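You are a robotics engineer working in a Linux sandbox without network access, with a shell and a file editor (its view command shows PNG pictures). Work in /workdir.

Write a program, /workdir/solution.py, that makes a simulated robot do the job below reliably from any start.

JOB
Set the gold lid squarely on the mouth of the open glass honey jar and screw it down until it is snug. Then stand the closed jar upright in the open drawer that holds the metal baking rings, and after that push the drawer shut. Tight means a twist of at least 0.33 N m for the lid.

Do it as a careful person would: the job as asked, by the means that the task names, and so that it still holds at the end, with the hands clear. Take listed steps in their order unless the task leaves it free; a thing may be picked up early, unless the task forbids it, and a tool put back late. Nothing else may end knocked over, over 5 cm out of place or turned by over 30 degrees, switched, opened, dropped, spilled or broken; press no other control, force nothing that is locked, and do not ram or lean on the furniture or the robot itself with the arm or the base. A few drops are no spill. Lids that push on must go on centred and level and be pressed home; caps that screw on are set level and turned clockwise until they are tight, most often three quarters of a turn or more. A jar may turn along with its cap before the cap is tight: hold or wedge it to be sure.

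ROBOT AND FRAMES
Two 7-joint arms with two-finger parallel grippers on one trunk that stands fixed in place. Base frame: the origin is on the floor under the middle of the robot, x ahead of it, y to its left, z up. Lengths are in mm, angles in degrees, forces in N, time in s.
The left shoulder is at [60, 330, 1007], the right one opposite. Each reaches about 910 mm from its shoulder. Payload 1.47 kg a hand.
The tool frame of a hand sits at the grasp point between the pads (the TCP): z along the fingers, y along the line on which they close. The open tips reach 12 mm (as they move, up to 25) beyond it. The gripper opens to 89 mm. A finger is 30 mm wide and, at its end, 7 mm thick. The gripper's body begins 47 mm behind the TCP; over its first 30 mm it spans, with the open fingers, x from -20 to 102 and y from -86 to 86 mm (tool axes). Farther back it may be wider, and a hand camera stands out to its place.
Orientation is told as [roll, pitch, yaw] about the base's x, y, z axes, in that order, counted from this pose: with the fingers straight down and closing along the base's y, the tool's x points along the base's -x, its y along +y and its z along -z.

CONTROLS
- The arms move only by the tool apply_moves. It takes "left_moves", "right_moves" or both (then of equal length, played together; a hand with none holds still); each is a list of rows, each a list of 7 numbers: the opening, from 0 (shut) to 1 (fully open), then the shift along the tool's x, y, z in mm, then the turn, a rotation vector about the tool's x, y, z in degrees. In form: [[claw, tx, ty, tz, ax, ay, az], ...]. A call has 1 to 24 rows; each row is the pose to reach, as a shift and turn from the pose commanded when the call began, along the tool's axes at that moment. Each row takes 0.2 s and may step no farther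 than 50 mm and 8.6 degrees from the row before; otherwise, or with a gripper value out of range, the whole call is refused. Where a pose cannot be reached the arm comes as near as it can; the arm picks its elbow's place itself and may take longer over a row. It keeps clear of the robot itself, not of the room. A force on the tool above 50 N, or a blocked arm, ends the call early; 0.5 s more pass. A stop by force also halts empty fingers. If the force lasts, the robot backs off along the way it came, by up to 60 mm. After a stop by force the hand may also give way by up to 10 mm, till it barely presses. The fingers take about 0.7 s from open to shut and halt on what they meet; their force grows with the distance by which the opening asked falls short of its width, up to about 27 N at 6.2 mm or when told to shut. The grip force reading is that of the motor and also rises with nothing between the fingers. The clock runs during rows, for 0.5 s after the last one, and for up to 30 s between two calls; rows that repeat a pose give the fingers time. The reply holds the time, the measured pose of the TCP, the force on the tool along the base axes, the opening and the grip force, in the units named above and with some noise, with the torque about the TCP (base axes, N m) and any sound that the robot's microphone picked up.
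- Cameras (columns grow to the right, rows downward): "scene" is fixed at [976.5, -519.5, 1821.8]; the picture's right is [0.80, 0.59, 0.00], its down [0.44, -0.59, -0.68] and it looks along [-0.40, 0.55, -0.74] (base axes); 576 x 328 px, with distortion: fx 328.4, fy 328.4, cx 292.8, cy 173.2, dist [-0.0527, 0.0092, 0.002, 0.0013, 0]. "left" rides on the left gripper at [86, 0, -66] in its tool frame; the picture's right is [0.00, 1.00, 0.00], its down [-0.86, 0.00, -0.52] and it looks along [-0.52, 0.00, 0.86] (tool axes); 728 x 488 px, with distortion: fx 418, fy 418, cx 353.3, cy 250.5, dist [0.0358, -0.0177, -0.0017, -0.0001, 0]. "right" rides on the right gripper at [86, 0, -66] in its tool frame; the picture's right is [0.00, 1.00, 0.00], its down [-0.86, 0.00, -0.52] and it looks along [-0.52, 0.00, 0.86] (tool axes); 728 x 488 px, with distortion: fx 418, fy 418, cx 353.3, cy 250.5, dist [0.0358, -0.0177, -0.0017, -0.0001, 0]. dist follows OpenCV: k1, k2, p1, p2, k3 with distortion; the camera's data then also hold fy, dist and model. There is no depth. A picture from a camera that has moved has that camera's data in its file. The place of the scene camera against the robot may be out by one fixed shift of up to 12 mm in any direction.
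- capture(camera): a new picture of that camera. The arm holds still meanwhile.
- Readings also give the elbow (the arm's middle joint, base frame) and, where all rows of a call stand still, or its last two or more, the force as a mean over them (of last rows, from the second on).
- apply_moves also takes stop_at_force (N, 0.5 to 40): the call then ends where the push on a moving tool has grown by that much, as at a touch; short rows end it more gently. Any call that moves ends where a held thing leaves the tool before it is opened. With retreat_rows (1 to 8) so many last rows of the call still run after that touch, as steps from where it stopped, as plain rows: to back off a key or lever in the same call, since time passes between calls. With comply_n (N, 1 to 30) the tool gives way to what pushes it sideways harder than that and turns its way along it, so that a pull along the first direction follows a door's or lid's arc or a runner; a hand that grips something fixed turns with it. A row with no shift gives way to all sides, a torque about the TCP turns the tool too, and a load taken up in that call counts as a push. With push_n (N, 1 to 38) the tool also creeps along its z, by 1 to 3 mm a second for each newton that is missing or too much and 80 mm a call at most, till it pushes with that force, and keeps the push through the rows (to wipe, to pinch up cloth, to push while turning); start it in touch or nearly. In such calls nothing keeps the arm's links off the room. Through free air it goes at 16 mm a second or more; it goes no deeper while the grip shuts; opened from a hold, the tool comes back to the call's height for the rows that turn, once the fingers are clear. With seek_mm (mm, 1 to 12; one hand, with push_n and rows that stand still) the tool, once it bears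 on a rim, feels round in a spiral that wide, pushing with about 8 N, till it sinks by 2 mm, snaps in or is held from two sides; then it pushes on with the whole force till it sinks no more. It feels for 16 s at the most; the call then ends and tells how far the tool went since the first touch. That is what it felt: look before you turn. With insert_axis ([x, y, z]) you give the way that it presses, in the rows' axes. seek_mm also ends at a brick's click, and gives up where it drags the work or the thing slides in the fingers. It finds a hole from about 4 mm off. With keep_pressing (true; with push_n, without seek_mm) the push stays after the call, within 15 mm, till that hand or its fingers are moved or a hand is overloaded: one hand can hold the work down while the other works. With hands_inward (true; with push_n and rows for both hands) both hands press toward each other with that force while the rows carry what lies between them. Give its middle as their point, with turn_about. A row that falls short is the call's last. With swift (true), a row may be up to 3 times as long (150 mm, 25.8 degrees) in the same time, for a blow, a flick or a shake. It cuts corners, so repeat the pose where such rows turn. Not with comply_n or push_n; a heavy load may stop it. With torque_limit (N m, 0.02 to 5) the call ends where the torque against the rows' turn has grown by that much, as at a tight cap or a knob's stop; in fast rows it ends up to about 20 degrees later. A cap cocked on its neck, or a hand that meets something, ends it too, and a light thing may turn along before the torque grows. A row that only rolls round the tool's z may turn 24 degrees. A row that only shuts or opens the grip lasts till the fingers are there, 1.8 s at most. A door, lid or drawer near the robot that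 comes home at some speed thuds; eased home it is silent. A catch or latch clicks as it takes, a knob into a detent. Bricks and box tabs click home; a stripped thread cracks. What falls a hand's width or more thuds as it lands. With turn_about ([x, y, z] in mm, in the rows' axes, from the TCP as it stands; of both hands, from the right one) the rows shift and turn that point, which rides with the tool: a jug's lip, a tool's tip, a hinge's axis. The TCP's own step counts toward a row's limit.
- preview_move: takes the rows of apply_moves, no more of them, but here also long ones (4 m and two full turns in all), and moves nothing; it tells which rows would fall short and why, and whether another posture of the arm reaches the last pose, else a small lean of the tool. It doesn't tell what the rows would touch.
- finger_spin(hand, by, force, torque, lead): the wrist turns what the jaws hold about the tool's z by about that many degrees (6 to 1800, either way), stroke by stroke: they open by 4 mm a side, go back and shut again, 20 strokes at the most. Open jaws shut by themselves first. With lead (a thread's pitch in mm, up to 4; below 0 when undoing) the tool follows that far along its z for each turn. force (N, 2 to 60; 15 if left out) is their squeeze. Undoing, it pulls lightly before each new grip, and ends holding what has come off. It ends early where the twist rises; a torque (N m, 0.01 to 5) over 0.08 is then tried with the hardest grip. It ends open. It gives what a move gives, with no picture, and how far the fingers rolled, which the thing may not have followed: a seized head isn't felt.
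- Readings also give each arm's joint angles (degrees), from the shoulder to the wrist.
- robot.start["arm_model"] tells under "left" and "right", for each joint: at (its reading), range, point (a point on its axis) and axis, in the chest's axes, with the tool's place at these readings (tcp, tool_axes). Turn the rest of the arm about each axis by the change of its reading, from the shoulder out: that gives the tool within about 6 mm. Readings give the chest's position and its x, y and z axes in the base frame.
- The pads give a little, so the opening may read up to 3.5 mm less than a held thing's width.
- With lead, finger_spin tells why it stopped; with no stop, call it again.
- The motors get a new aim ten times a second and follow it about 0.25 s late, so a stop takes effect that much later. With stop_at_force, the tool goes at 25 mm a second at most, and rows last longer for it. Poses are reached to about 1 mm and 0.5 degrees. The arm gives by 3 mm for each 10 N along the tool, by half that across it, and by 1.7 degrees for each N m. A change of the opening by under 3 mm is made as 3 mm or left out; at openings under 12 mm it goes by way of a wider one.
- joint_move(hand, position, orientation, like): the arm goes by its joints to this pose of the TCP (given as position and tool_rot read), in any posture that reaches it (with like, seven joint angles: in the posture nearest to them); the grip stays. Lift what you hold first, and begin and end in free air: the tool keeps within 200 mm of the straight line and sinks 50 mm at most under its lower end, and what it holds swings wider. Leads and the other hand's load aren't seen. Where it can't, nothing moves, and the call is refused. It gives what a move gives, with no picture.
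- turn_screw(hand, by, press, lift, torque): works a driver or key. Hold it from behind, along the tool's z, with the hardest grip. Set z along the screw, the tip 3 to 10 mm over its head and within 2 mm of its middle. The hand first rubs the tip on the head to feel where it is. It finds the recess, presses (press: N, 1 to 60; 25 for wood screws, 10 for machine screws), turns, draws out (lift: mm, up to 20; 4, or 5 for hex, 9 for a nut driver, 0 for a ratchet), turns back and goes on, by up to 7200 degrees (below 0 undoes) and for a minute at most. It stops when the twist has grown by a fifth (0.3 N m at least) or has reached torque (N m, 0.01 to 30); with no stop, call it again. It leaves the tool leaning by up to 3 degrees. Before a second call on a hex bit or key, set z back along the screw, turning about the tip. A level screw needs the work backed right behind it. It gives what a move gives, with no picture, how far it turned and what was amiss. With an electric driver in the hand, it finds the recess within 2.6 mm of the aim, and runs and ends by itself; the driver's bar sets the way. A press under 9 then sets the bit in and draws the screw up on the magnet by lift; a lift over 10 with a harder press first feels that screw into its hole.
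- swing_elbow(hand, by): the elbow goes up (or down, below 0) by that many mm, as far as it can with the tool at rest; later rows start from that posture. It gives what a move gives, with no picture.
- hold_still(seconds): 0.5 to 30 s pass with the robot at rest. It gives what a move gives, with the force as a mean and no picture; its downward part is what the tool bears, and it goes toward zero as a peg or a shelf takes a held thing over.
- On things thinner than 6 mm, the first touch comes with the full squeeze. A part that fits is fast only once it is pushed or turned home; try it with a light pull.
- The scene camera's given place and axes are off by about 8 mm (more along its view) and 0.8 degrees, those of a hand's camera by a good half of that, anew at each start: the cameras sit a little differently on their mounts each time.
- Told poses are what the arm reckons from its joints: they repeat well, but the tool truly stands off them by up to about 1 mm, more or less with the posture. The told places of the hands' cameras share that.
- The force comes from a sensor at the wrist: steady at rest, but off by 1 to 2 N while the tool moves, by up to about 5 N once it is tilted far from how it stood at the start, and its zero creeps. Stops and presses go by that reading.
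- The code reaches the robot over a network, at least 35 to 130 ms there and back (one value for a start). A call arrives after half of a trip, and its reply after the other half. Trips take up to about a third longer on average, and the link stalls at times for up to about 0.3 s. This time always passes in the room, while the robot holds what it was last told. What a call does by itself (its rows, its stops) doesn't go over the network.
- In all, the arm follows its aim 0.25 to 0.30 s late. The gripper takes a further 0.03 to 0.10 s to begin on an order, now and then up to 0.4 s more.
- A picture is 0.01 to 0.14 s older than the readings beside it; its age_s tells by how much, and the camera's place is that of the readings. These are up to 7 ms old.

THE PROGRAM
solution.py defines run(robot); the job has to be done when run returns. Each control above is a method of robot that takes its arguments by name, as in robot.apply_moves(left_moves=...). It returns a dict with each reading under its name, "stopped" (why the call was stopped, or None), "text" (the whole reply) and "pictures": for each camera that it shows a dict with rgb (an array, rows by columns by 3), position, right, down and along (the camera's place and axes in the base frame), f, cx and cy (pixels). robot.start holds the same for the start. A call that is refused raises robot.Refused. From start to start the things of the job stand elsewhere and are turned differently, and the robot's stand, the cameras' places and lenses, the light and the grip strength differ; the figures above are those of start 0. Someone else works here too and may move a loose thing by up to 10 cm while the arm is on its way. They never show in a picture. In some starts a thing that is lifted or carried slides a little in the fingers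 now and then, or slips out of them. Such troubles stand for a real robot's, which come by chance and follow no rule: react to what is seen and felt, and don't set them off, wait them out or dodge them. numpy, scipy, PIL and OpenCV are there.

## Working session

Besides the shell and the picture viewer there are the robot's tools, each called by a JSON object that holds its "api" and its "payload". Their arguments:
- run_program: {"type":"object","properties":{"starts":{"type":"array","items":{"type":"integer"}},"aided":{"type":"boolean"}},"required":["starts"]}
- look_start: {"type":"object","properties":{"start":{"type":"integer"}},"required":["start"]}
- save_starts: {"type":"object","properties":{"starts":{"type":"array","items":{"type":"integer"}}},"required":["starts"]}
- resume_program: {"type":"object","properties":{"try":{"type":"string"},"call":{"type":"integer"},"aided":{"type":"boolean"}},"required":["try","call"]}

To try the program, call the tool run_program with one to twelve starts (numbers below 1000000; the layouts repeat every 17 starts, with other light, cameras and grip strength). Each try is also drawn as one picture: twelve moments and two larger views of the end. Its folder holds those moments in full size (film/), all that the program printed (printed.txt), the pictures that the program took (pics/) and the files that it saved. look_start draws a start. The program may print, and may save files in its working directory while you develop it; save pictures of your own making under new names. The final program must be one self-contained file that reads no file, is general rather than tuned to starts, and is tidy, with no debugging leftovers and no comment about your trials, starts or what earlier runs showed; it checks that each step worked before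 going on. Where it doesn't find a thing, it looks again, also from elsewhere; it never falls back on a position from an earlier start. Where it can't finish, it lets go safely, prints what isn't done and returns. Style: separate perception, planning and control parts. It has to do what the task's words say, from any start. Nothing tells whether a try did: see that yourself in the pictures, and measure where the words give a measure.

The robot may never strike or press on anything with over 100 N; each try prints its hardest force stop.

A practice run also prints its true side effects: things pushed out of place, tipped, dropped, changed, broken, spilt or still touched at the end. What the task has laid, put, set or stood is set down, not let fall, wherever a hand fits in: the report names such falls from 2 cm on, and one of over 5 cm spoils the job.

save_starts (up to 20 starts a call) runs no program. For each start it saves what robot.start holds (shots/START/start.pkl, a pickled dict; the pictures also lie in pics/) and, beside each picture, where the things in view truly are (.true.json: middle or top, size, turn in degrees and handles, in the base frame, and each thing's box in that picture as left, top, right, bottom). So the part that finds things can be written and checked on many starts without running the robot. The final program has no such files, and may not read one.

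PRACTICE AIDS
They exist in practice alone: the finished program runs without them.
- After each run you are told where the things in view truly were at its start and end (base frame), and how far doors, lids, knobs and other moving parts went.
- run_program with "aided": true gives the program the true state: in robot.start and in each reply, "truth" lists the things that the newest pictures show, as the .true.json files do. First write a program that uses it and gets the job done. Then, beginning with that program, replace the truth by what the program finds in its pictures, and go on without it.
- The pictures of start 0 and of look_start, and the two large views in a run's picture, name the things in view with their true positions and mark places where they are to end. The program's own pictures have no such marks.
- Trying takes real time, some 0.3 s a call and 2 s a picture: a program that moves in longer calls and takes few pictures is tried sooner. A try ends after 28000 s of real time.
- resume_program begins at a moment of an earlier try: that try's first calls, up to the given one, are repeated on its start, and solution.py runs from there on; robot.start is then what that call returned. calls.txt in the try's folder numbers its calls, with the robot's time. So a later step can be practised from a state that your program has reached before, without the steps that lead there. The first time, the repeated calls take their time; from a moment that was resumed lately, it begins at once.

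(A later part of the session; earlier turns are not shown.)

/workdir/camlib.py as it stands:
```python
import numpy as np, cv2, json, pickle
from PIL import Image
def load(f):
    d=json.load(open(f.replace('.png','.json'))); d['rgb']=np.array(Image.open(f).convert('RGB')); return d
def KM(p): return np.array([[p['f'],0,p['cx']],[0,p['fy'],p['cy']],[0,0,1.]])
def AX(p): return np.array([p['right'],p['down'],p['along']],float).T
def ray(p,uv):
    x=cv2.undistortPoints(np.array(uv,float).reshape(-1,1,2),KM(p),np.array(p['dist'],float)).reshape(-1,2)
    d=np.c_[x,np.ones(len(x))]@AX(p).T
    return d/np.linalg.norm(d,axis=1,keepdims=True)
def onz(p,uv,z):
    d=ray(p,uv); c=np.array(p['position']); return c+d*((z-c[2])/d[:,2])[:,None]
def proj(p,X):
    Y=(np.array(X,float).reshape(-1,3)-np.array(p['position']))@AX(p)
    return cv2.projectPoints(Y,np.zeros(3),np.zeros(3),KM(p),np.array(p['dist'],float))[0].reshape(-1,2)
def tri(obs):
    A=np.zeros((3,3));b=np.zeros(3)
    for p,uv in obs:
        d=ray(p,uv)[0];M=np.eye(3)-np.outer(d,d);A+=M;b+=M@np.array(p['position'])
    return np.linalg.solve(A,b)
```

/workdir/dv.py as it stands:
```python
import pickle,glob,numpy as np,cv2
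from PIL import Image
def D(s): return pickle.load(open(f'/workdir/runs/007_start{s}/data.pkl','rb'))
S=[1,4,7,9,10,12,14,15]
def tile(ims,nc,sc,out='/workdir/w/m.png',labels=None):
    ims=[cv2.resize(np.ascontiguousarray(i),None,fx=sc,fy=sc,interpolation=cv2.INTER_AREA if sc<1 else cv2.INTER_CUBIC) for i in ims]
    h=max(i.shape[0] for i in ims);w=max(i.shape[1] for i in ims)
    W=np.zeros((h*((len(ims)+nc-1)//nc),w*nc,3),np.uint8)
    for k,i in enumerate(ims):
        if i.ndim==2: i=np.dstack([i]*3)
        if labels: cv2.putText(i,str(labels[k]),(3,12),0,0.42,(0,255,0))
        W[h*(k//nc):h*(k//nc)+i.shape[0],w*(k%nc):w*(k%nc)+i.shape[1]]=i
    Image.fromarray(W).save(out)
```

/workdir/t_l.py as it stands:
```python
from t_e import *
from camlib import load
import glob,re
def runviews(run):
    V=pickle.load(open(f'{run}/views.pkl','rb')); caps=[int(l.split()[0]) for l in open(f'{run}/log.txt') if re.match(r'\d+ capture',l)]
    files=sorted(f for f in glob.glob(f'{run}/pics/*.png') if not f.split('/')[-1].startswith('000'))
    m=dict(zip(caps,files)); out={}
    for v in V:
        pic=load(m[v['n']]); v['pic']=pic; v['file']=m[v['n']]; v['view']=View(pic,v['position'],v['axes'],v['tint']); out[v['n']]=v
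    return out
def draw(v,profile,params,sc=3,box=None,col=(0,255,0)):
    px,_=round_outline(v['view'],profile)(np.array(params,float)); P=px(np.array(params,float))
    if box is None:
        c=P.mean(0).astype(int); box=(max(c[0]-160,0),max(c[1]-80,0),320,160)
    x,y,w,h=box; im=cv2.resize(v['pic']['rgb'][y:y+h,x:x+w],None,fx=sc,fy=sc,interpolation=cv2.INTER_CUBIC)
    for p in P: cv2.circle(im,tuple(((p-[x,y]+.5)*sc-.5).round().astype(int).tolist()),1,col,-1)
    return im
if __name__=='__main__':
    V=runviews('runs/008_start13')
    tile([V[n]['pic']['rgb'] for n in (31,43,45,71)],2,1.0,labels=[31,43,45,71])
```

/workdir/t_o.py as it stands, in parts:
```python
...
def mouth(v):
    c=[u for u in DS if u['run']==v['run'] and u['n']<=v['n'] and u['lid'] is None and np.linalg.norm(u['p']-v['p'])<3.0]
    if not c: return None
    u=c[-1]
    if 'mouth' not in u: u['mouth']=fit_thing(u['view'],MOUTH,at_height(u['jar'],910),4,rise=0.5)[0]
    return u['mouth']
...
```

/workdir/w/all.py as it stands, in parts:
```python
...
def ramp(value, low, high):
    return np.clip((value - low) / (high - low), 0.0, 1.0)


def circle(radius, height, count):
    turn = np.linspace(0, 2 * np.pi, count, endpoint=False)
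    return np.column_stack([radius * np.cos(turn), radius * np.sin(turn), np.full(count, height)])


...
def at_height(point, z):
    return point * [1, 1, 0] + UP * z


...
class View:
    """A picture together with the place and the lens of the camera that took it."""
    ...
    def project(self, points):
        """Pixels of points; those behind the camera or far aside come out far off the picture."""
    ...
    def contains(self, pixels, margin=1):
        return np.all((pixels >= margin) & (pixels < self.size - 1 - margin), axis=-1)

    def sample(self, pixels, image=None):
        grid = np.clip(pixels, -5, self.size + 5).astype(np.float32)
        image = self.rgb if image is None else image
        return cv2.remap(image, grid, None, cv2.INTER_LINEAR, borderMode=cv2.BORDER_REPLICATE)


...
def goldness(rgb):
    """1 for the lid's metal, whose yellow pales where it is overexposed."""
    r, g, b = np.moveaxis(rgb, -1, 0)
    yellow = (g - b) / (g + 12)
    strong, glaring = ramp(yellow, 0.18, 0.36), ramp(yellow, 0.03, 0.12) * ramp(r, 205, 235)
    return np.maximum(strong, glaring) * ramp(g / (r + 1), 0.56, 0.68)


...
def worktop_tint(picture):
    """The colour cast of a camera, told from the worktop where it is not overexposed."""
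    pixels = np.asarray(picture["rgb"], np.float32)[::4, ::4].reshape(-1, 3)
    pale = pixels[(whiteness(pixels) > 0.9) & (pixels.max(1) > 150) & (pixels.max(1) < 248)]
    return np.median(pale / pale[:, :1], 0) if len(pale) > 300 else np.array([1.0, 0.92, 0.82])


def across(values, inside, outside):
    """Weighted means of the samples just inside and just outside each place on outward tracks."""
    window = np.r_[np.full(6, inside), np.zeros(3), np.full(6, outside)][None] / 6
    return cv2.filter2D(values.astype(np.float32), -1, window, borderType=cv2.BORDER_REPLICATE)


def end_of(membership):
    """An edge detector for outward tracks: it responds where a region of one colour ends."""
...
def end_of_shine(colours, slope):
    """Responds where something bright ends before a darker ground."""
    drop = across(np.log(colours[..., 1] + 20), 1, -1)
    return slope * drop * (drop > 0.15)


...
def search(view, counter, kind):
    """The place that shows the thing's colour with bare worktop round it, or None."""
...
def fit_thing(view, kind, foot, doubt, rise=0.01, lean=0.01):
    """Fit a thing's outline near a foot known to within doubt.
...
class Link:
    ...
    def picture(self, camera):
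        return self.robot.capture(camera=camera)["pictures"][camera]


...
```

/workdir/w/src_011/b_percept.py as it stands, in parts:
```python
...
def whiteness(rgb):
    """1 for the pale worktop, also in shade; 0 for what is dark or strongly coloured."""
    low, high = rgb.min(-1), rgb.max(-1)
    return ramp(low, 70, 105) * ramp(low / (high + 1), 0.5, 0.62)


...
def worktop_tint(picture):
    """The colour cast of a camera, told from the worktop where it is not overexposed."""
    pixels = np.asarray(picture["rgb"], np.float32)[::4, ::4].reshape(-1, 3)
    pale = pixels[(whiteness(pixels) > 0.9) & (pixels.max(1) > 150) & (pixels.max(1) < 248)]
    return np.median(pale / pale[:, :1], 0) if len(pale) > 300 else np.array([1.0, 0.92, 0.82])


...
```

```bash
cd /workdir && cat > t_s.py <<'E'
import glob,re,sys,numpy as np
np.set_printoptions(suppress=True,precision=1)
rows=[]
for run in sorted(glob.glob('runs/0*_start*')):
    if int(run[5:8])<int(sys.argv[1]): continue
    try: L=open(run+'/log.txt').read().split('\n')
    except: continue
    for i,l in enumerate(L):
        if l.startswith('## fit mouth'): mouth=np.array(re.search(r'\[(.*?)\]',l)[1].split(),float); ms=l.split()[-1]
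        m=re.search(r"p\[(.*?), (.*?), (10[123]\d\.\d)\] r\[.*?, .*?, (.*?)\].*g5[89].*\{'stop_at_force': 3.0\}",l)
        if m and L[i-1].startswith('## see'):
            T=dict((t[0],np.array(t[1],float)) for t in eval(L[i-2][L[i-2].index('['):]))
            h=np.radians(float(m[4])+180); A=np.array([[np.cos(h),-np.sin(h)],[np.sin(h),np.cos(h)]])
            off=np.array(re.search(r'\[(.*?)\]',L[i-1])[1].split(),float)
            d=(T['lid']-T['honey jar'])[:2]@A; me=(mouth-T['honey jar'])[:2]@A
            le=(mouth[:2]+off[:2]-T['lid'][:2])@A
            print(run[5:],m[3],'lid-jar',d,'mouth err',me,'%.1f'%(mouth[2]-910),ms,'lid err',le,'seen',off[:2]@A)
            rows.append([*d,*me,*le])
print(np.mean(rows,0),np.std(rows,0))
E
python3 t_s.py 10
```

```text
010_start18 1021.6 lid-jar [-0.1  1.4] mouth err [0.1 0.8] 0.5 0.50 lid err [ 0.6 -0.1] seen [0.3 0.5]
010_start21 1021.8 lid-jar [0. 0.] mouth err [0.2 0.7] 0.9 0.51 lid err [0.6 0.8] seen [0.4 0.1]
010_start23 1022.0 lid-jar [0. 0.] mouth err [-0.1  1.1] 0.5 0.55 lid err [-0.2  0.6] seen [-0.1 -0.5]
010_start25 1021.5 lid-jar [-0.7  0.7] mouth err [-0.3 -0.5] 0.0 0.55 lid err [ 0.4 -1.3] seen [ 0.  -0.1]
010_start27 1021.6 lid-jar [0. 0.] mouth err [ 0.9 -0.5] 0.3 0.61 lid err [ 0.6 -0.5] seen [-0.3 -0. ]
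010_start29 1021.5 lid-jar [-0.7  0.7] mouth err [0.2 0.6] -1.6 0.54 lid err [0.6 0. ] seen [-0.4  0.1]
010_start31 1022.0 lid-jar [-0.8  0.6] mouth err [0.3 0.7] -0.1 0.56 lid err [0.5 0.2] seen [-0.6  0.1]
010_start32 1016.1 lid-jar [0. 0.] mouth err [ 0.5 -1.2] -1.5 0.60 lid err [ 0.3 -1.3] seen [-0.3 -0.1]
010_start33 1021.5 lid-jar [0. 0.] mouth err [0.7 1. ] 0.1 0.56 lid err [0.7 0.8] seen [ 0.  -0.2]
011_start32 1028.7 lid-jar [0.9 0.5] mouth err [ 0.7 -1.4] -1.5 0.56 lid err [ 0.1 -1.7] seen [0.3 0.1]
011_start32 1028.9 lid-jar [0.9 0.5] mouth err [ 0.8 -1.4] -1.5 0.56 lid err [-0.2 -2.3] seen [-0.1 -0.4]
011_start32 1028.7 lid-jar [0.9 0.5] mouth err [ 0.8 -1.4] -1.5 0.56 lid err [ 0.2 -1.9] seen [ 0.4 -0. ]
011_start32 1017.5 lid-jar [0. 0.] mouth err [ 0.7 -1.4] -1.5 0.56 lid err [ 0.1 -1.3] seen [-0.6  0.1]
011_start34 1022.4 lid-jar [ 1.4 -0.4] mouth err [ 0.9 -0.3] 0.4 0.62 lid err [0.2 0.1] seen [ 0.6 -0. ]
011_start36 1021.8 lid-jar [0. 0.] mouth err [ 0.1 -2. ] -1.0 0.54 lid err [-0.3 -2. ] seen [-0.4 -0. ]
011_start36 1021.1 lid-jar [1.4 0. ] mouth err [ 0.9 -1.3] -1.0 0.54 lid err [-0.4 -1.7] seen [ 0.1 -0.4]
011_start37 1028.5 lid-jar [0.9 0.4] mouth err [ 0.6 -0.1] 0.8 0.56 lid err [-0.2 -0.1] seen [0.1 0.5]
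011_start37 1021.5 lid-jar [0. 0.] mouth err [ 0.6 -0.1] 0.8 0.56 lid err [ 0.5 -0.1] seen [-0.1  0. ]
011_start39 1028.7 lid-jar [0.8 0.5] mouth err [1.3 0.4] 0.2 0.60 lid err [ 0.8 -0.1] seen [ 0.4 -0. ]
011_start39 1021.3 lid-jar [0. 0.] mouth err [1.3 0.4] 0.2 0.60 lid err [0.8 0.3] seen [-0.5 -0.2]
011_start41 1028.5 lid-jar [-0.9 -0.4] mouth err [-0.4 -0.6] 1.9 0.57 lid err [ 0.5 -0.4] seen [-0.  -0.2]
011_start41 1021.3 lid-jar [-1.3  0.5] mouth err [-0.8  0.3] 1.9 0.57 lid err [ 0.2 -0.3] seen [-0.3 -0.1]
012_start1 1015.8 lid-jar [-0.8  0.6] mouth err [-0.   1.2] 0.1 0.51 lid err [0.3 0.8] seen [-0.4  0.2]
012_start21 1028.9 lid-jar [-1.4  0.1] mouth err [-0.5  1.1] 0.9 0.55 lid err [0.8 0.6] seen [-0.  -0.4]
012_start21 1028.8 lid-jar [-1.4  0.1] mouth err [-0.5  1.1] 0.9 0.55 lid err [0.7 0.8] seen [-0.2 -0.1]
012_start21 1021.5 lid-jar [-0.6  0.8] mouth err [-0.5  1.1] 0.9 0.55 lid err [0.9 0.8] seen [0.8 0.4]
012_start25 1021.9 lid-jar [0. 0.] mouth err [ 1.  -0.5] 0.2 0.52 lid err [ 0.5 -0.5] seen [-0.5  0. ]
012_start27 1021.9 lid-jar [ 0.7 -0.7] mouth err [ 1.1 -0.2] -0.1 0.59 lid err [0.8 0.1] seen [ 0.4 -0.3]
012_start32 1021.8 lid-jar [-1.4  0.4] mouth err [-0.3 -1.2] -0.6 0.50 lid err [ 0.6 -1.7] seen [-0.5 -0.1]
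012_start34 1022.5 lid-jar [ 1.4 -0.4] mouth err [ 0.6 -0.8] 0.4 0.63 lid err [-0.2 -0.7] seen [ 0.5 -0.3]
012_start36 1021.3 lid-jar [0.7 0.7] mouth err [ 1.2 -1.8] -1.4 0.55 lid err [ 0.7 -2.3] seen [0.2 0.2]
012_start37 1021.1 lid-jar [ 0.4 -0.9] mouth err [ 0.4 -0. ] 0.8 0.55 lid err [0.3 0.5] seen [ 0.4 -0.4]
012_start9 1029.5 lid-jar [-2.2 -0.1] mouth err [-2.  -1.3] 0.5 0.45 lid err [-0.1 -1.4] seen [-0.4 -0.2]
012_start9 1029.6 lid-jar [-2.2 -0.1] mouth err [-2.  -1.3] 0.5 0.45 lid err [ 0.2 -0.9] seen [0.  0.4]
012_start9 1029.5 lid-jar [-0.9 -0.5] mouth err [-2.  -1.3] 0.5 0.45 lid err [-0.2 -1.1] seen [ 0.9 -0.3]
012_start9 1029.5 lid-jar [-2.2 -0.1] mouth err [-2.  -1.3] 0.5 0.45 lid err [-0.2 -0.9] seen [-0.4  0.3]
012_start9 1021.2 lid-jar [0. 0.] mouth err [-0.5 -1.1] -0.4 0.51 lid err [-0.1 -1. ] seen [0.4 0.1]
[-0.2  0.2  0.1 -0.3  0.3 -0.5] [1.  0.5 0.9 1.  0.4 0.9]
```

```bash
cd /workdir && cat > t_t.py <<'E'
from t_l import *
import os
def dataset():
    out=[]
    for run in sorted(glob.glob('runs/0*_start*')):
        if int(run[5:8])<9 or not os.path.exists(run+'/views.pkl'): continue
        try: V=runviews(run)
        except Exception as e: print(run,e); continue
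        for n,v in V.items():
            if not v.get('truth'): continue
            T={t['name']:t for t in v['truth']}
            if 'honey jar' not in T or 'lid' not in T: continue
            jar=np.array(T['honey jar']['centre'],float); lid=np.array(T['lid']['centre'],float)
            if abs(lid[2]-1003)>1.5 or abs(jar[2]-958)>1.5: continue
            if abs(v['R'][2,2])<0.3 and np.linalg.norm((v['p']-jar)[:2])<10: continue
            if not v['view'].contains(v['view'].project(lid),8): continue
            v.update(run=run,jar=at_height(jar,910)); v.pop('view'); v.pop('truth'); out.append(v)
    return out
if __name__=='__main__':
    D=dataset(); pickle.dump(D,open('w/closed.pkl','wb')); print(len(D))
E
python3 t_t.py
cat > t_u.py <<'E'
from t_l import *
DS=pickle.load(open('w/closed.pkl','rb'))
rng=np.random.default_rng(0)
for v in DS: v['view']=View(v['pic'],v['position'],v['axes'],v['tint']); v['guess']=v['jar']+np.r_[rng.normal(0,3,2),0]; v['d']=np.linalg.norm(v['position']-v['jar']-UP*100)
def ev(kind,show=True):
    R=[]
    for v in DS:
        f,_,s=fit_thing(v['view'],kind,v['guess'],15 if v['d']>130 else 5); R.append((v['d'],np.linalg.norm(f-v['jar']),s))
    R=np.array(R)
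    for lo,hi in((0,130),(130,220),(220,2000)):
        r=R[(R[:,0]>lo)&(R[:,0]<=hi)]; print(lo,hi,len(r),'err',np.percentile(r[:,1],[50,95,100]),'share',np.percentile(r[:,2],[0,2,10,50]))
    return R
def either(colours,slope):
    gold=end_of(goldness)(colours,slope)
    return np.where(gold.max(1,keepdims=True)>1.5,gold,end_of_shine(colours,slope)*(across(goldness(colours),1,0)>0.6))
if __name__=='__main__':
    R=ev(CLOSED_JAR); w=np.argsort(R[:,2])[:12]; print([(DS[i]['run'][5:],DS[i]['n'],R[i]) for i in w])
    ev(replace(CLOSED_JAR,detector=end_of_shine)); ev(replace(CLOSED_JAR,detector=either))
    tile([draw(DS[i],CLOSED_JAR.profile,np.r_[DS[i]['jar'],0,0],1,(0,0,728,488)) for i in w],4,0.5)
E
time python3 t_u.py
```

```text
279
0 130 85 err [0.76 1.57 6.26] share [0.1  0.34 0.43 0.6 ]
130 220 136 err [1.09 1.81 2.5 ] share [0.22 0.35 0.47 0.59]
220 2000 58 err [1.13 2.59 2.85] share [0.37 0.37 0.43 0.64]
[('012_start36', 124, array([111.93,   6.26,   0.1 ])), ('012_start25', 172, array([195.06,   0.87,   0.22])), ('012_start32', 192, array([100.51,   2.55,   0.25])), ('012_start25', 109, array([193.96,   1.11,   0.26])), ('012_start25', 224, array([193.99,   1.62,   0.32])), ('012_start25', 205, array([193.12,   0.74,   0.36])), ('012_start25', 175, array([242.02,   0.62,   0.37])), ('012_start1', 205, array([222.95,   2.62,   0.37])), ('012_start25', 159, array([113.74,   1.41,   0.38])), ('010_start29', 93, array([109.01,   0.55,   0.39])), ('010_start23', 105, array([272.35,   0.71,   0.39])), ('012_start25', 112, array([242.48,   1.24,   0.39]))]
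0 130 85 err [1.01 5.25 9.49] share [0.03 0.09 0.13 0.26]
130 220 136 err [ 4.24 14.44 17.09] share [0.11 0.11 0.16 0.23]
220 2000 58 err [ 3.24  7.84 15.7 ] share [0.11 0.13 0.22 0.31]
0 130 85 err [0.77 1.95 8.44] share [0.15 0.18 0.41 0.6 ]
130 220 136 err [1.09 1.85 2.61] share [0.23 0.41 0.49 0.61]
220 2000 58 err [1.17 2.62 6.82] share [0.36 0.37 0.49 0.67]
real	0m34.054s
user	0m33.500s
sys	0m0.712s
```

View /workdir/w/m.png

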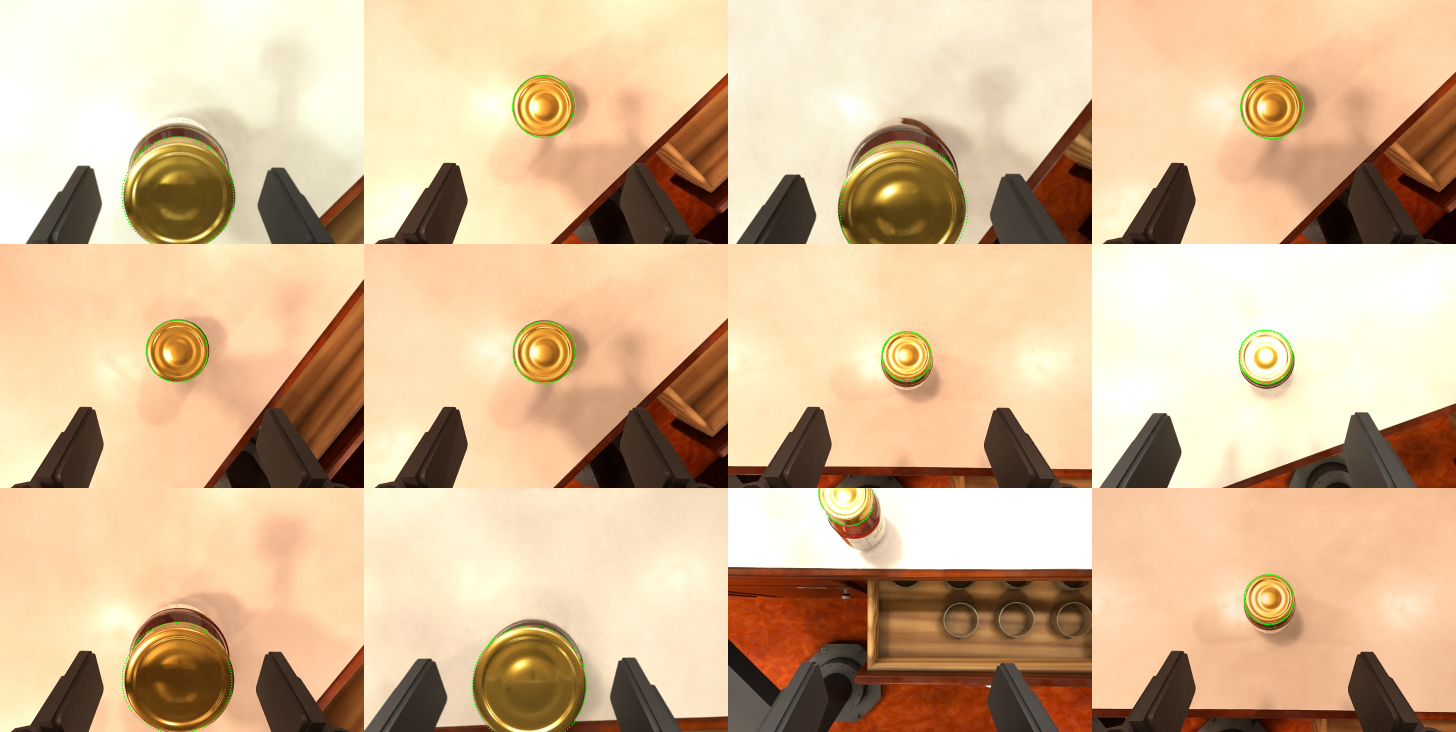

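```bash
cd /workdir && cat > t_v.py <<'E'
from t_l import *
import os
def dataset():
    out=[]
    for run in sorted(glob.glob('runs/0*_start*')):
        if int(run[5:8])<9 or not os.path.exists(run+'/views.pkl'): continue
        try: V=runviews(run)
        except Exception as e: print(run,e); continue
        for n,v in V.items():
            if not v.get('truth'): continue
            T={t['name']:t for t in v['truth']}
            if 'lid' not in T: continue
            lid=np.array(T['lid']['centre'],float)
            if abs(lid[2]-917)>1.5: continue
            if not v['view'].contains(v['view'].project(lid),8): continue
            v.update(run=run,jar=at_height(lid,910)); v.pop('view'); v.pop('truth'); out.append(v)
    return out
if __name__=='__main__':
    D=dataset(); pickle.dump(D,open('w/lids.pkl','wb')); print(len(D))
E
python3 t_v.py
cat > t_u.py <<'E'
from t_l import *
def prep(name,top):
    DS=pickle.load(open(f'w/{name}.pkl','rb')); rng=np.random.default_rng(0)
    for v in DS:
        v['view']=View(v['pic'],v['position'],v['axes'],v['tint']); v['d']=np.linalg.norm(v['position']-v['jar']-UP*top)
        v['guess']=v['jar']+np.r_[rng.normal(0,3 if v['d']>130 else 1.5,2),0]
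    return DS
def ev(DS,kind):
    R=[]
    for v in DS:
        f,_,s=fit_thing(v['view'],kind,v['guess'],15 if v['d']>130 else 5); R.append((v['d'],np.linalg.norm(f-v['jar']),s))
    R=np.array(R)
    for lo,hi in((0,130),(130,220),(220,2000)):
        r=R[(R[:,0]>lo)&(R[:,0]<=hi)]; print(' ',lo,hi,len(r),'err',np.percentile(r[:,1],[50,95,100]),'share',np.percentile(r[:,2],[0,2,10,50]))
    return R
def deep(rgb):
    r, g, b = np.moveaxis(rgb, -1, 0)
    return ramp((g - b) / (g + 12), 0.18, 0.36) * ramp(g / (r + 1), 0.56, 0.68)
def either(colours,slope):
    gold=end_of(goldness)(colours,slope)
    return np.where(gold.max(1,keepdims=True)>1.5,gold,end_of(deep)(colours,slope))
def both(colours,slope):
    return np.maximum(end_of(goldness)(colours,slope),end_of(deep)(colours,slope))
def loose(colours,slope):
    drop = across(goldness(colours), 1, -1)
    return slope*drop*(drop>0.2)
if __name__=='__main__':
  for name,top,kind in(('closed',100,CLOSED_JAR),('lids',14,LID)):
    DS=prep(name,top)
    for det in (kind.detector,either,both,loose):
        print(name,det.__name__); R=ev(DS,replace(kind,detector=det))
    w=np.argsort(R[:,2])[:6]; print([(DS[i]['run'][5:],DS[i]['n'],R[i]) for i in w])
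E
time python3 t_u.py
```

```text
337
closed detector
  0 130 85 err [0.76 1.45 1.71] share [0.38 0.39 0.43 0.6 ]
  130 220 136 err [1.09 1.81 2.5 ] share [0.22 0.35 0.47 0.59]
  220 2000 58 err [1.13 2.59 2.85] share [0.37 0.37 0.43 0.64]
closed either
  0 130 85 err [0.76 1.44 1.71] share [0.39 0.42 0.45 0.62]
  130 220 136 err [1.07 1.75 2.5 ] share [0.4  0.46 0.5  0.61]
  220 2000 58 err [1.13 2.02 2.85] share [0.37 0.41 0.56 0.7 ]
closed both
  0 130 85 err [0.76 1.44 1.71] share [0.38 0.42 0.45 0.62]
  130 220 136 err [1.11 1.95 2.81] share [0.38 0.41 0.46 0.59]
  220 2000 58 err [ 1.27  3.25 11.7 ] share [0.24 0.37 0.47 0.64]
closed loose
  0 130 85 err [0.76 1.45 1.71] share [0.37 0.42 0.46 0.61]
  130 220 136 err [1.09 1.91 2.67] share [0.39 0.43 0.48 0.62]
  220 2000 58 err [ 1.14  2.65 11.86] share [0.26 0.4  0.55 0.69]
[('010_start23', 105, array([272.35,  11.86,   0.26])), ('010_start29', 93, array([109.01,   0.56,   0.37])), ('011_start36', 214, array([239.58,   1.4 ,   0.39])), ('009_start11', 96, array([190.06,   0.34,   0.39])), ('012_start32', 188, array([207.27,   1.6 ,   0.42])), ('012_start34', 167, array([105.41,   1.08,   0.42]))]
lids detector
  0 130 48 err [0.47 1.17 1.26] share [0.31 0.33 0.44 0.79]
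  130 220 54 err [ 0.81  1.67 16.27] share [0.12 0.18 0.53 0.66]
  220 2000 235 err [ 1.37  4.02 21.85] share [0.02 0.21 0.33 0.6 ]
lids either
  0 130 48 err [0.47 1.16 1.26] share [0.31 0.33 0.44 0.8 ]
  130 220 54 err [ 0.81  1.67 16.27] share [0.11 0.18 0.53 0.69]
  220 2000 235 err [ 1.36  4.02 17.6 ] share [0.1  0.22 0.33 0.61]
lids both
  0 130 48 err [0.47 1.16 1.26] share [0.31 0.33 0.44 0.8 ]
  130 220 54 err [0.81 1.67 9.26] share [0.16 0.21 0.53 0.67]
  220 2000 235 err [ 1.41  4.67 21.99] share [0.1  0.19 0.29 0.61]
lids loose
  0 130 48 err [0.47 1.17 1.26] share [0.32 0.33 0.44 0.8 ]
  130 220 54 err [ 0.81  1.67 16.27] share [0.11 0.18 0.56 0.7 ]
  220 2000 235 err [ 1.37  4.15 15.28] share [0.13 0.21 0.33 0.62]
[('010_start18', 17, array([210.49,  16.27,   0.11])), ('010_start25', 13, array([326.32,  14.55,   0.13])), ('012_start25', 13, array([325.67,  14.38,   0.16])), ('012_start21', 67, array([217.22,   1.59,   0.16])), ('010_start33', 10, array([393.97,  15.28,   0.19])), ('011_start39', 28, array([371.92,   0.23,   0.2 ]))]
real	1m18.342s
user	1m16.163s
sys	0m2.189s
```

```bash
cd /workdir && cat > t_w.py <<'E'
from t_u import *
DS=prep('lids',14); R=ev(DS,replace(LID,detector=either))
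w=[i for i in np.argsort(R[:,2])][:24]
def crop(v):
    c=v['view'].project(v['jar']+7*UP).astype(int); h=int(418*55/v['d'])
    im=cv2.copyMakeBorder(v['pic']['rgb'],300,300,300,300,cv2.BORDER_CONSTANT)
    return cv2.resize(im[c[1]+300-h:c[1]+300+h,c[0]+300-h:c[0]+300+h],(220,220),interpolation=cv2.INTER_CUBIC)
tile([crop(DS[i]) for i in w],6,1,labels=[f"{DS[i]['run'][6:8]}/{DS[i]['run'][14:]}:{DS[i]['n']} {R[i,0]:.0f} {R[i,2]:.2f}" for i in w])
E
python3 t_w.py
```

```text
  0 130 48 err [0.47 1.16 1.26] share [0.31 0.33 0.44 0.8 ]
  130 220 54 err [ 0.81  1.67 16.27] share [0.11 0.18 0.53 0.69]
  220 2000 235 err [ 1.36  4.02 17.6 ] share [0.1  0.22 0.33 0.61]
```

View /workdir/w/m.png

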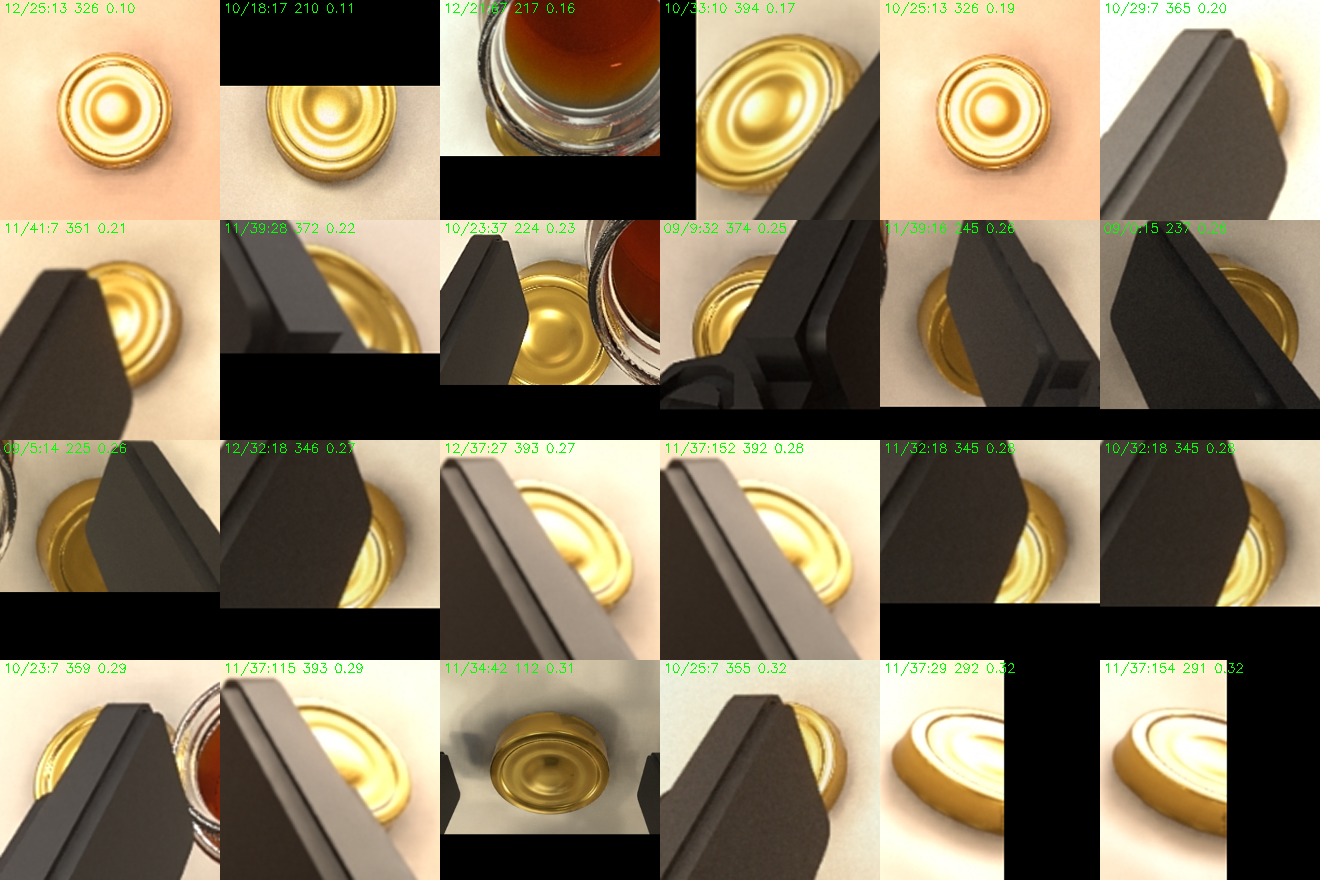

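```bash
cd /workdir && cat > t_x.py <<'E'
from t_u import *
DS=prep('lids',14)
for run,n in(('012_start25',13),('011_start34',42)):
    v=[u for u in DS if u['run'].endswith(run) and u['n']==n][0]; V=v['view']; print(v['tint'],worktop_tint(v['pic']))
    for r in(22,26,28,32,36,45):
        px=V.project(v['jar']+circle(r,12,8))[None]; c=V.sample(px)[0]; raw=V.sample(px,v['pic']['rgb'])[0]
        print(r,raw[::4].tolist(),'yellow',(c[:,1]-c[:,2])/(c[:,1]+12),'gold',goldness(c))
T={}
for v in DS: T[(v['run'][5:],v['side'])]=v['tint']
print(np.array(list(T.values())).min(0),np.array(list(T.values())).max(0))
E
python3 t_x.py
```

```text
[1.   0.92 0.82] [1.   0.92 0.82]
22 [[255, 248, 191], [189, 130, 42]] yellow [0.14 0.17 0.56 0.49 0.48 0.18 0.18 0.21] gold [1.   0.92 1.   1.   1.   1.   1.   1.  ]
26 [[254, 230, 143], [210, 146, 61]] yellow [0.3  0.26 0.26 0.28 0.43 0.47 0.27 0.2 ] gold [1.   1.   1.   1.   1.   1.   1.   0.95]
28 [[221, 151, 56], [200, 139, 84]] yellow [0.48 0.37 0.17 0.16 0.27 0.47 0.59 0.47] gold [1.   1.   1.   1.   0.51 1.   1.   1.  ]
32 [[231, 177, 138], [244, 190, 150]] yellow [0.12 0.11 0.06 0.1  0.11 0.13 0.18 0.13] gold [0.87 0.86 0.32 0.74 0.93 0.   0.   0.28]
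36 [[251, 196, 154], [254, 200, 157]] yellow [0.11 0.11 0.07 0.07 0.12 0.12 0.12 0.12] gold [0.92 0.86 0.49 0.45 0.96 1.   0.29 0.96]
45 [[255, 208, 164], [254, 217, 172]] yellow [0.11 0.1  0.07 0.06 0.11 0.11 0.12 0.11] gold [0.9  0.77 0.46 0.35 0.84 0.91 1.   0.88]
[1.   0.95 0.82] [1.   0.94 0.8 ]
22 [[127, 97, 37], [109, 84, 31]] yellow [0.49 0.48 0.48 0.54 0.51 0.45 0.47 0.52] gold [1. 1. 1. 1. 1. 1. 1. 1.]
26 [[56, 40, 8], [167, 139, 74]] yellow [0.59 0.56 0.51 0.35 0.35 0.47 0.55 0.55] gold [1.   1.   1.   0.95 0.96 1.   1.   1.  ]
28 [[135, 105, 36], [162, 144, 110]] yellow [0.51 0.47 0.34 0.17 0.11 0.13 0.27 0.58] gold [1.   1.   0.9  0.   0.   0.   0.52 1.  ]
32 [[142, 106, 41], [176, 164, 138]] yellow [0.5  0.02 0.02 0.01 0.02 0.03 0.05 0.28] gold [1.   0.   0.   0.   0.   0.   0.   0.54]
36 [[134, 99, 36], [164, 151, 128]] yellow [ 0.52 -0.    0.02  0.01  0.01  0.02  0.04  0.04] gold [1. 0. 0. 0. 0. 0. 0. 0.]
45 [[171, 158, 133], [145, 134, 115]] yellow [ 0.02 -0.    0.01  0.01  0.01  0.03  0.01  0.01] gold [0. 0. 0. 0. 0. 0. 0. 0.]
[1.   0.81 0.65] [1.   0.99 0.9 ]
```

```bash
cd /workdir && cat > t_y.py <<'E'
from t_l import *
import os
def cand(pic,ratio=0.5):
    p=np.asarray(pic['rgb'],np.float32)[::4,::4].reshape(-1,3); lo,hi=p.min(1),p.max(1)
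    return p[(lo>95)&(lo>ratio*hi)&(hi>150)]
def new(pic):
    p=cand(pic); hi=p.max(1)
    q=p[hi<248]
    if len(q)<300: q=p[np.argsort(p.sum(1))[:1000]]
    return np.median(q/q[:,:1],0),(hi<248).sum()
seen=set()
for run in sorted(glob.glob('runs/0*_start*'))[::-1]:
    s=run.split('start')[1]
    if int(run[5:8])<9 or s in seen or not os.path.exists(run+'/views.pkl'): continue
    seen.add(s); V=runviews(run)
    for side in SIDES:
        vs=[v for v in V.values() if v['side']==side]
        allp=np.concatenate([cand(v['pic']) for v in vs]); allp=allp[allp.max(1)<248]
        t,n=new(vs[0]['pic'])
        print(s,side[0],vs[0]['tint'][1:],t[1:],n,np.median(allp/allp[:,:1],0)[1:])
E
python3 t_y.py
```

```text
9 l [0.92 0.81] [0.92 0.81] 19231 [0.9 0.8]
9 r [0.91 0.78] [0.91 0.78] 2370 [0.95 0.85]
37 l [0.96 0.85] [0.96 0.85] 20129 [0.94 0.82]
37 r [0.87 0.73] [0.87 0.73] 12249 [0.87 0.73]
36 l [0.96 0.84] [0.96 0.84] 19899 [0.99 0.88]
36 r [0.88 0.74] [0.88 0.74] 15658 [0.88 0.74]
34 l [0.95 0.82] [0.95 0.82] 20119 [0.94 0.8 ]
34 r [0.93 0.79] [0.93 0.79] 1119 [0.93 0.8 ]
32 l [0.92 0.79] [0.92 0.79] 18113 [0.94 0.82]
32 r [0.88 0.73] [0.88 0.73] 8336 [0.89 0.74]
27 l [0.93 0.84] [0.93 0.84] 19113 [0.9  0.79]
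27 r [0.99 0.9 ] [0.99 0.9 ] 17875 [0.93 0.82]
25 l [0.92 0.82] [0.77 0.6 ] 1342 [0.77 0.6 ]
25 r [0.97 0.87] [0.97 0.87] 15533 [0.96 0.85]
21 l [0.99 0.88] [0.99 0.88] 13873 [0.99 0.89]
21 r [0.91 0.78] [0.91 0.78] 17074 [0.92 0.79]
1 l [0.9  0.76] [0.9  0.76] 12989 [0.9  0.76]
1 r [0.94 0.83] [0.94 0.83] 19887 [0.94 0.84]
41 l [0.92 0.77] [0.92 0.77] 20535 [0.9  0.75]
41 r [0.88 0.72] [0.88 0.72] 10130 [0.88 0.72]
39 l [0.92 0.8 ] [0.92 0.8 ] 5807 [0.91 0.8 ]
39 r [0.89 0.79] [0.89 0.79] 13796 [0.91 0.81]
33 l [0.91 0.76] [0.91 0.76] 6332 [0.91 0.77]
33 r [0.97 0.86] [0.97 0.85] 17720 [0.92 0.79]
31 l [0.88 0.72] [0.88 0.72] 345 [0.91 0.78]
31 r [0.86 0.71] [0.86 0.71] 1836 [0.87 0.72]
29 l [0.89 0.75] [0.89 0.75] 2833 [0.9  0.79]
29 r [0.88 0.73] [0.88 0.73] 2351 [0.9  0.77]
23 l [0.94 0.81] [0.94 0.81] 3109 [0.94 0.82]
23 r [0.91 0.8 ] [0.91 0.8 ] 6557 [0.91 0.79]
18 l [0.89 0.78] [0.89 0.78] 8870 [0.89 0.77]
18 r [0.9  0.78] [0.9  0.78] 19863 [0.91 0.78]
7 l [0.88 0.72] [0.88 0.72] 5663 [0.88 0.72]
7 r [0.94 0.82] [0.94 0.82] 11118 [0.94 0.82]
5 l [0.9  0.73] [0.9  0.73] 6274 [0.91 0.76]
5 r [0.96 0.85] [0.96 0.85] 15557 [0.96 0.85]
3 l [0.93 0.8 ] [0.93 0.8 ] 16053 [0.92 0.79]
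3 r [0.9  0.74] [0.9  0.74] 1757 [0.93 0.8 ]
2 l [0.88 0.73] [0.88 0.73] 798 [0.92 0.81]
2 r [0.97 0.87] [0.97 0.87] 15201 [0.97 0.87]
11 l [0.89 0.75] [0.89 0.75] 4663 [0.93 0.82]
11 r [0.79 0.63] [0.78 0.6 ] 7214 [0.8  0.64]
0 l [0.92 0.8 ] [0.92 0.8 ] 19472 [0.91 0.8 ]
0 r [0.9  0.76] [0.9  0.76] 7462 [0.91 0.78]
```

```bash
cd /workdir && cp -r src w/src_012 && python3 - <<'E'
import re
def sub(f,a,b):
    s=open(f).read(); assert s.count(a)==1,(f,a,s.count(a)); open(f,'w').write(s.replace(a,b))
sub('src/b_percept.py','''    """The colour cast of a camera, told from the worktop where it is not overexposed."""
    pixels = np.asarray(picture["rgb"], np.float32)[::4, ::4].reshape(-1, 3)
    pale = pixels[(whiteness(pixels) > 0.9) & (pixels.max(1) > 150) & (pixels.max(1) < 248)]
''','''    """The colour cast of a camera, told from the worktop where it is least overexposed."""
    pixels = np.asarray(picture["rgb"], np.float32)[::4, ::4].reshape(-1, 3)
    low, high = pixels.min(1), pixels.max(1)
    pale = pixels[(low > 95) & (low > 0.5 * high) & (high > 150)]
    pale = pale[np.argsort(pale.sum(1))[:max((pale.max(1) < 248).sum(), 500)]]
''')
E
cat > t_w.py <<'E'
from t_u import *
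import t_u
for name,top,kind in(('closed',100,CLOSED_JAR),('lids',14,LID)):
    DS=[v for v in prep(name,top) if v['run'].endswith('start25') and v['side']=='left']
    for v in DS: v['view']=View(v['pic'],v['position'],v['axes'],np.array([1,.77,.6]))
    for det in (kind.detector,either):
        print(name,det.__name__,np.array([fit_thing(v['view'],replace(kind,detector=det),v['guess'],15 if v['d']>130 else 5)[2] for v in DS]))
E
python3 t_w.py; ls shots; python3 t_e.py 2>&1 | head -17
```

```text
closed detector [0.63 0.52 0.67 0.59 0.57 0.66 0.56 0.44 0.68 0.57 0.72 0.84 0.85 0.8  0.58 0.53 0.77 0.54 0.52 0.61 0.57 0.61 0.84 0.84 0.79 0.57 0.57 0.75 0.53 0.42 0.53 0.5  0.74]
closed either [0.63 0.52 0.65 0.59 0.57 0.66 0.56 0.44 0.68 0.57 0.72 0.84 0.85 0.8  0.58 0.53 0.72 0.54 0.52 0.61 0.57 0.61 0.84 0.84 0.79 0.57 0.57 0.78 0.53 0.42 0.53 0.5  0.74]
lids detector [0.88 0.88 0.78 0.66 0.81 0.89 0.86 0.78 0.65 0.81]
lids either [0.88 0.88 0.78 0.66 0.81 0.89 0.86 0.78 0.65 0.81]
0
1
10
11
12
13
14
15
16
2
3
4
5
6
7
8
9
0 ['-0.2 5', '0.1 4', '0.4 -3', '-1.5 8'] 0.11
1 ['-0.0 0', '-0.9 -9', '0.3 -1', '0.2 4'] 0.1
2 ['0.4 -1', '0.0 -19', '0.1 1', '-0.3 -3'] 0.11
3 ['0.3 5', '-0.1 0', '0.1 10', '-0.5 5'] 0.11
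4 ['0.1 6', '0.1 7', '0.2 -4', '-0.7 -10'] 0.11
5 ['0.1 3', '-0.1 -15', '-0.4 8', '1.4 11'] 0.11
6 ['-0.3 -1', '-0.5 9', '-1.5 5', '0.4 3'] 0.11
7 ['0.3 10', '0.5 10', '0.1 0', '0.4 11'] 0.11
8 ['-0.6 4', '-0.3 5', '-1.3 7', '-0.1 6'] 0.11
9 ['-0.1 4', '-0.3 -12', '-0.3 5', '0.0 6'] 0.11
10 ['0.1 2', '-0.3 -4', '-0.2 4', '-0.3 9'] 0.12
11 ['0.5 1', '0.0 -8', '-0.1 4', '-0.3 6'] 0.11
12 ['0.1 -4', '0.2 -2', '0.1 -4', '0.9 2'] 0.11
13 ['-0.8 13', '0.3 25', '-0.2 10', '-0.5 3'] 0.11
14 ['-0.9 10', '-0.3 -14', '-0.2 8', '-0.3 17'] 0.11
15 ['0.1 1', '-0.7 -4', '0.3 -1', '0.8 7'] 0.12
16 ['-0.1 2', '0.4 -4', '-0.8 9', '-0.7 3'] 0.11
```

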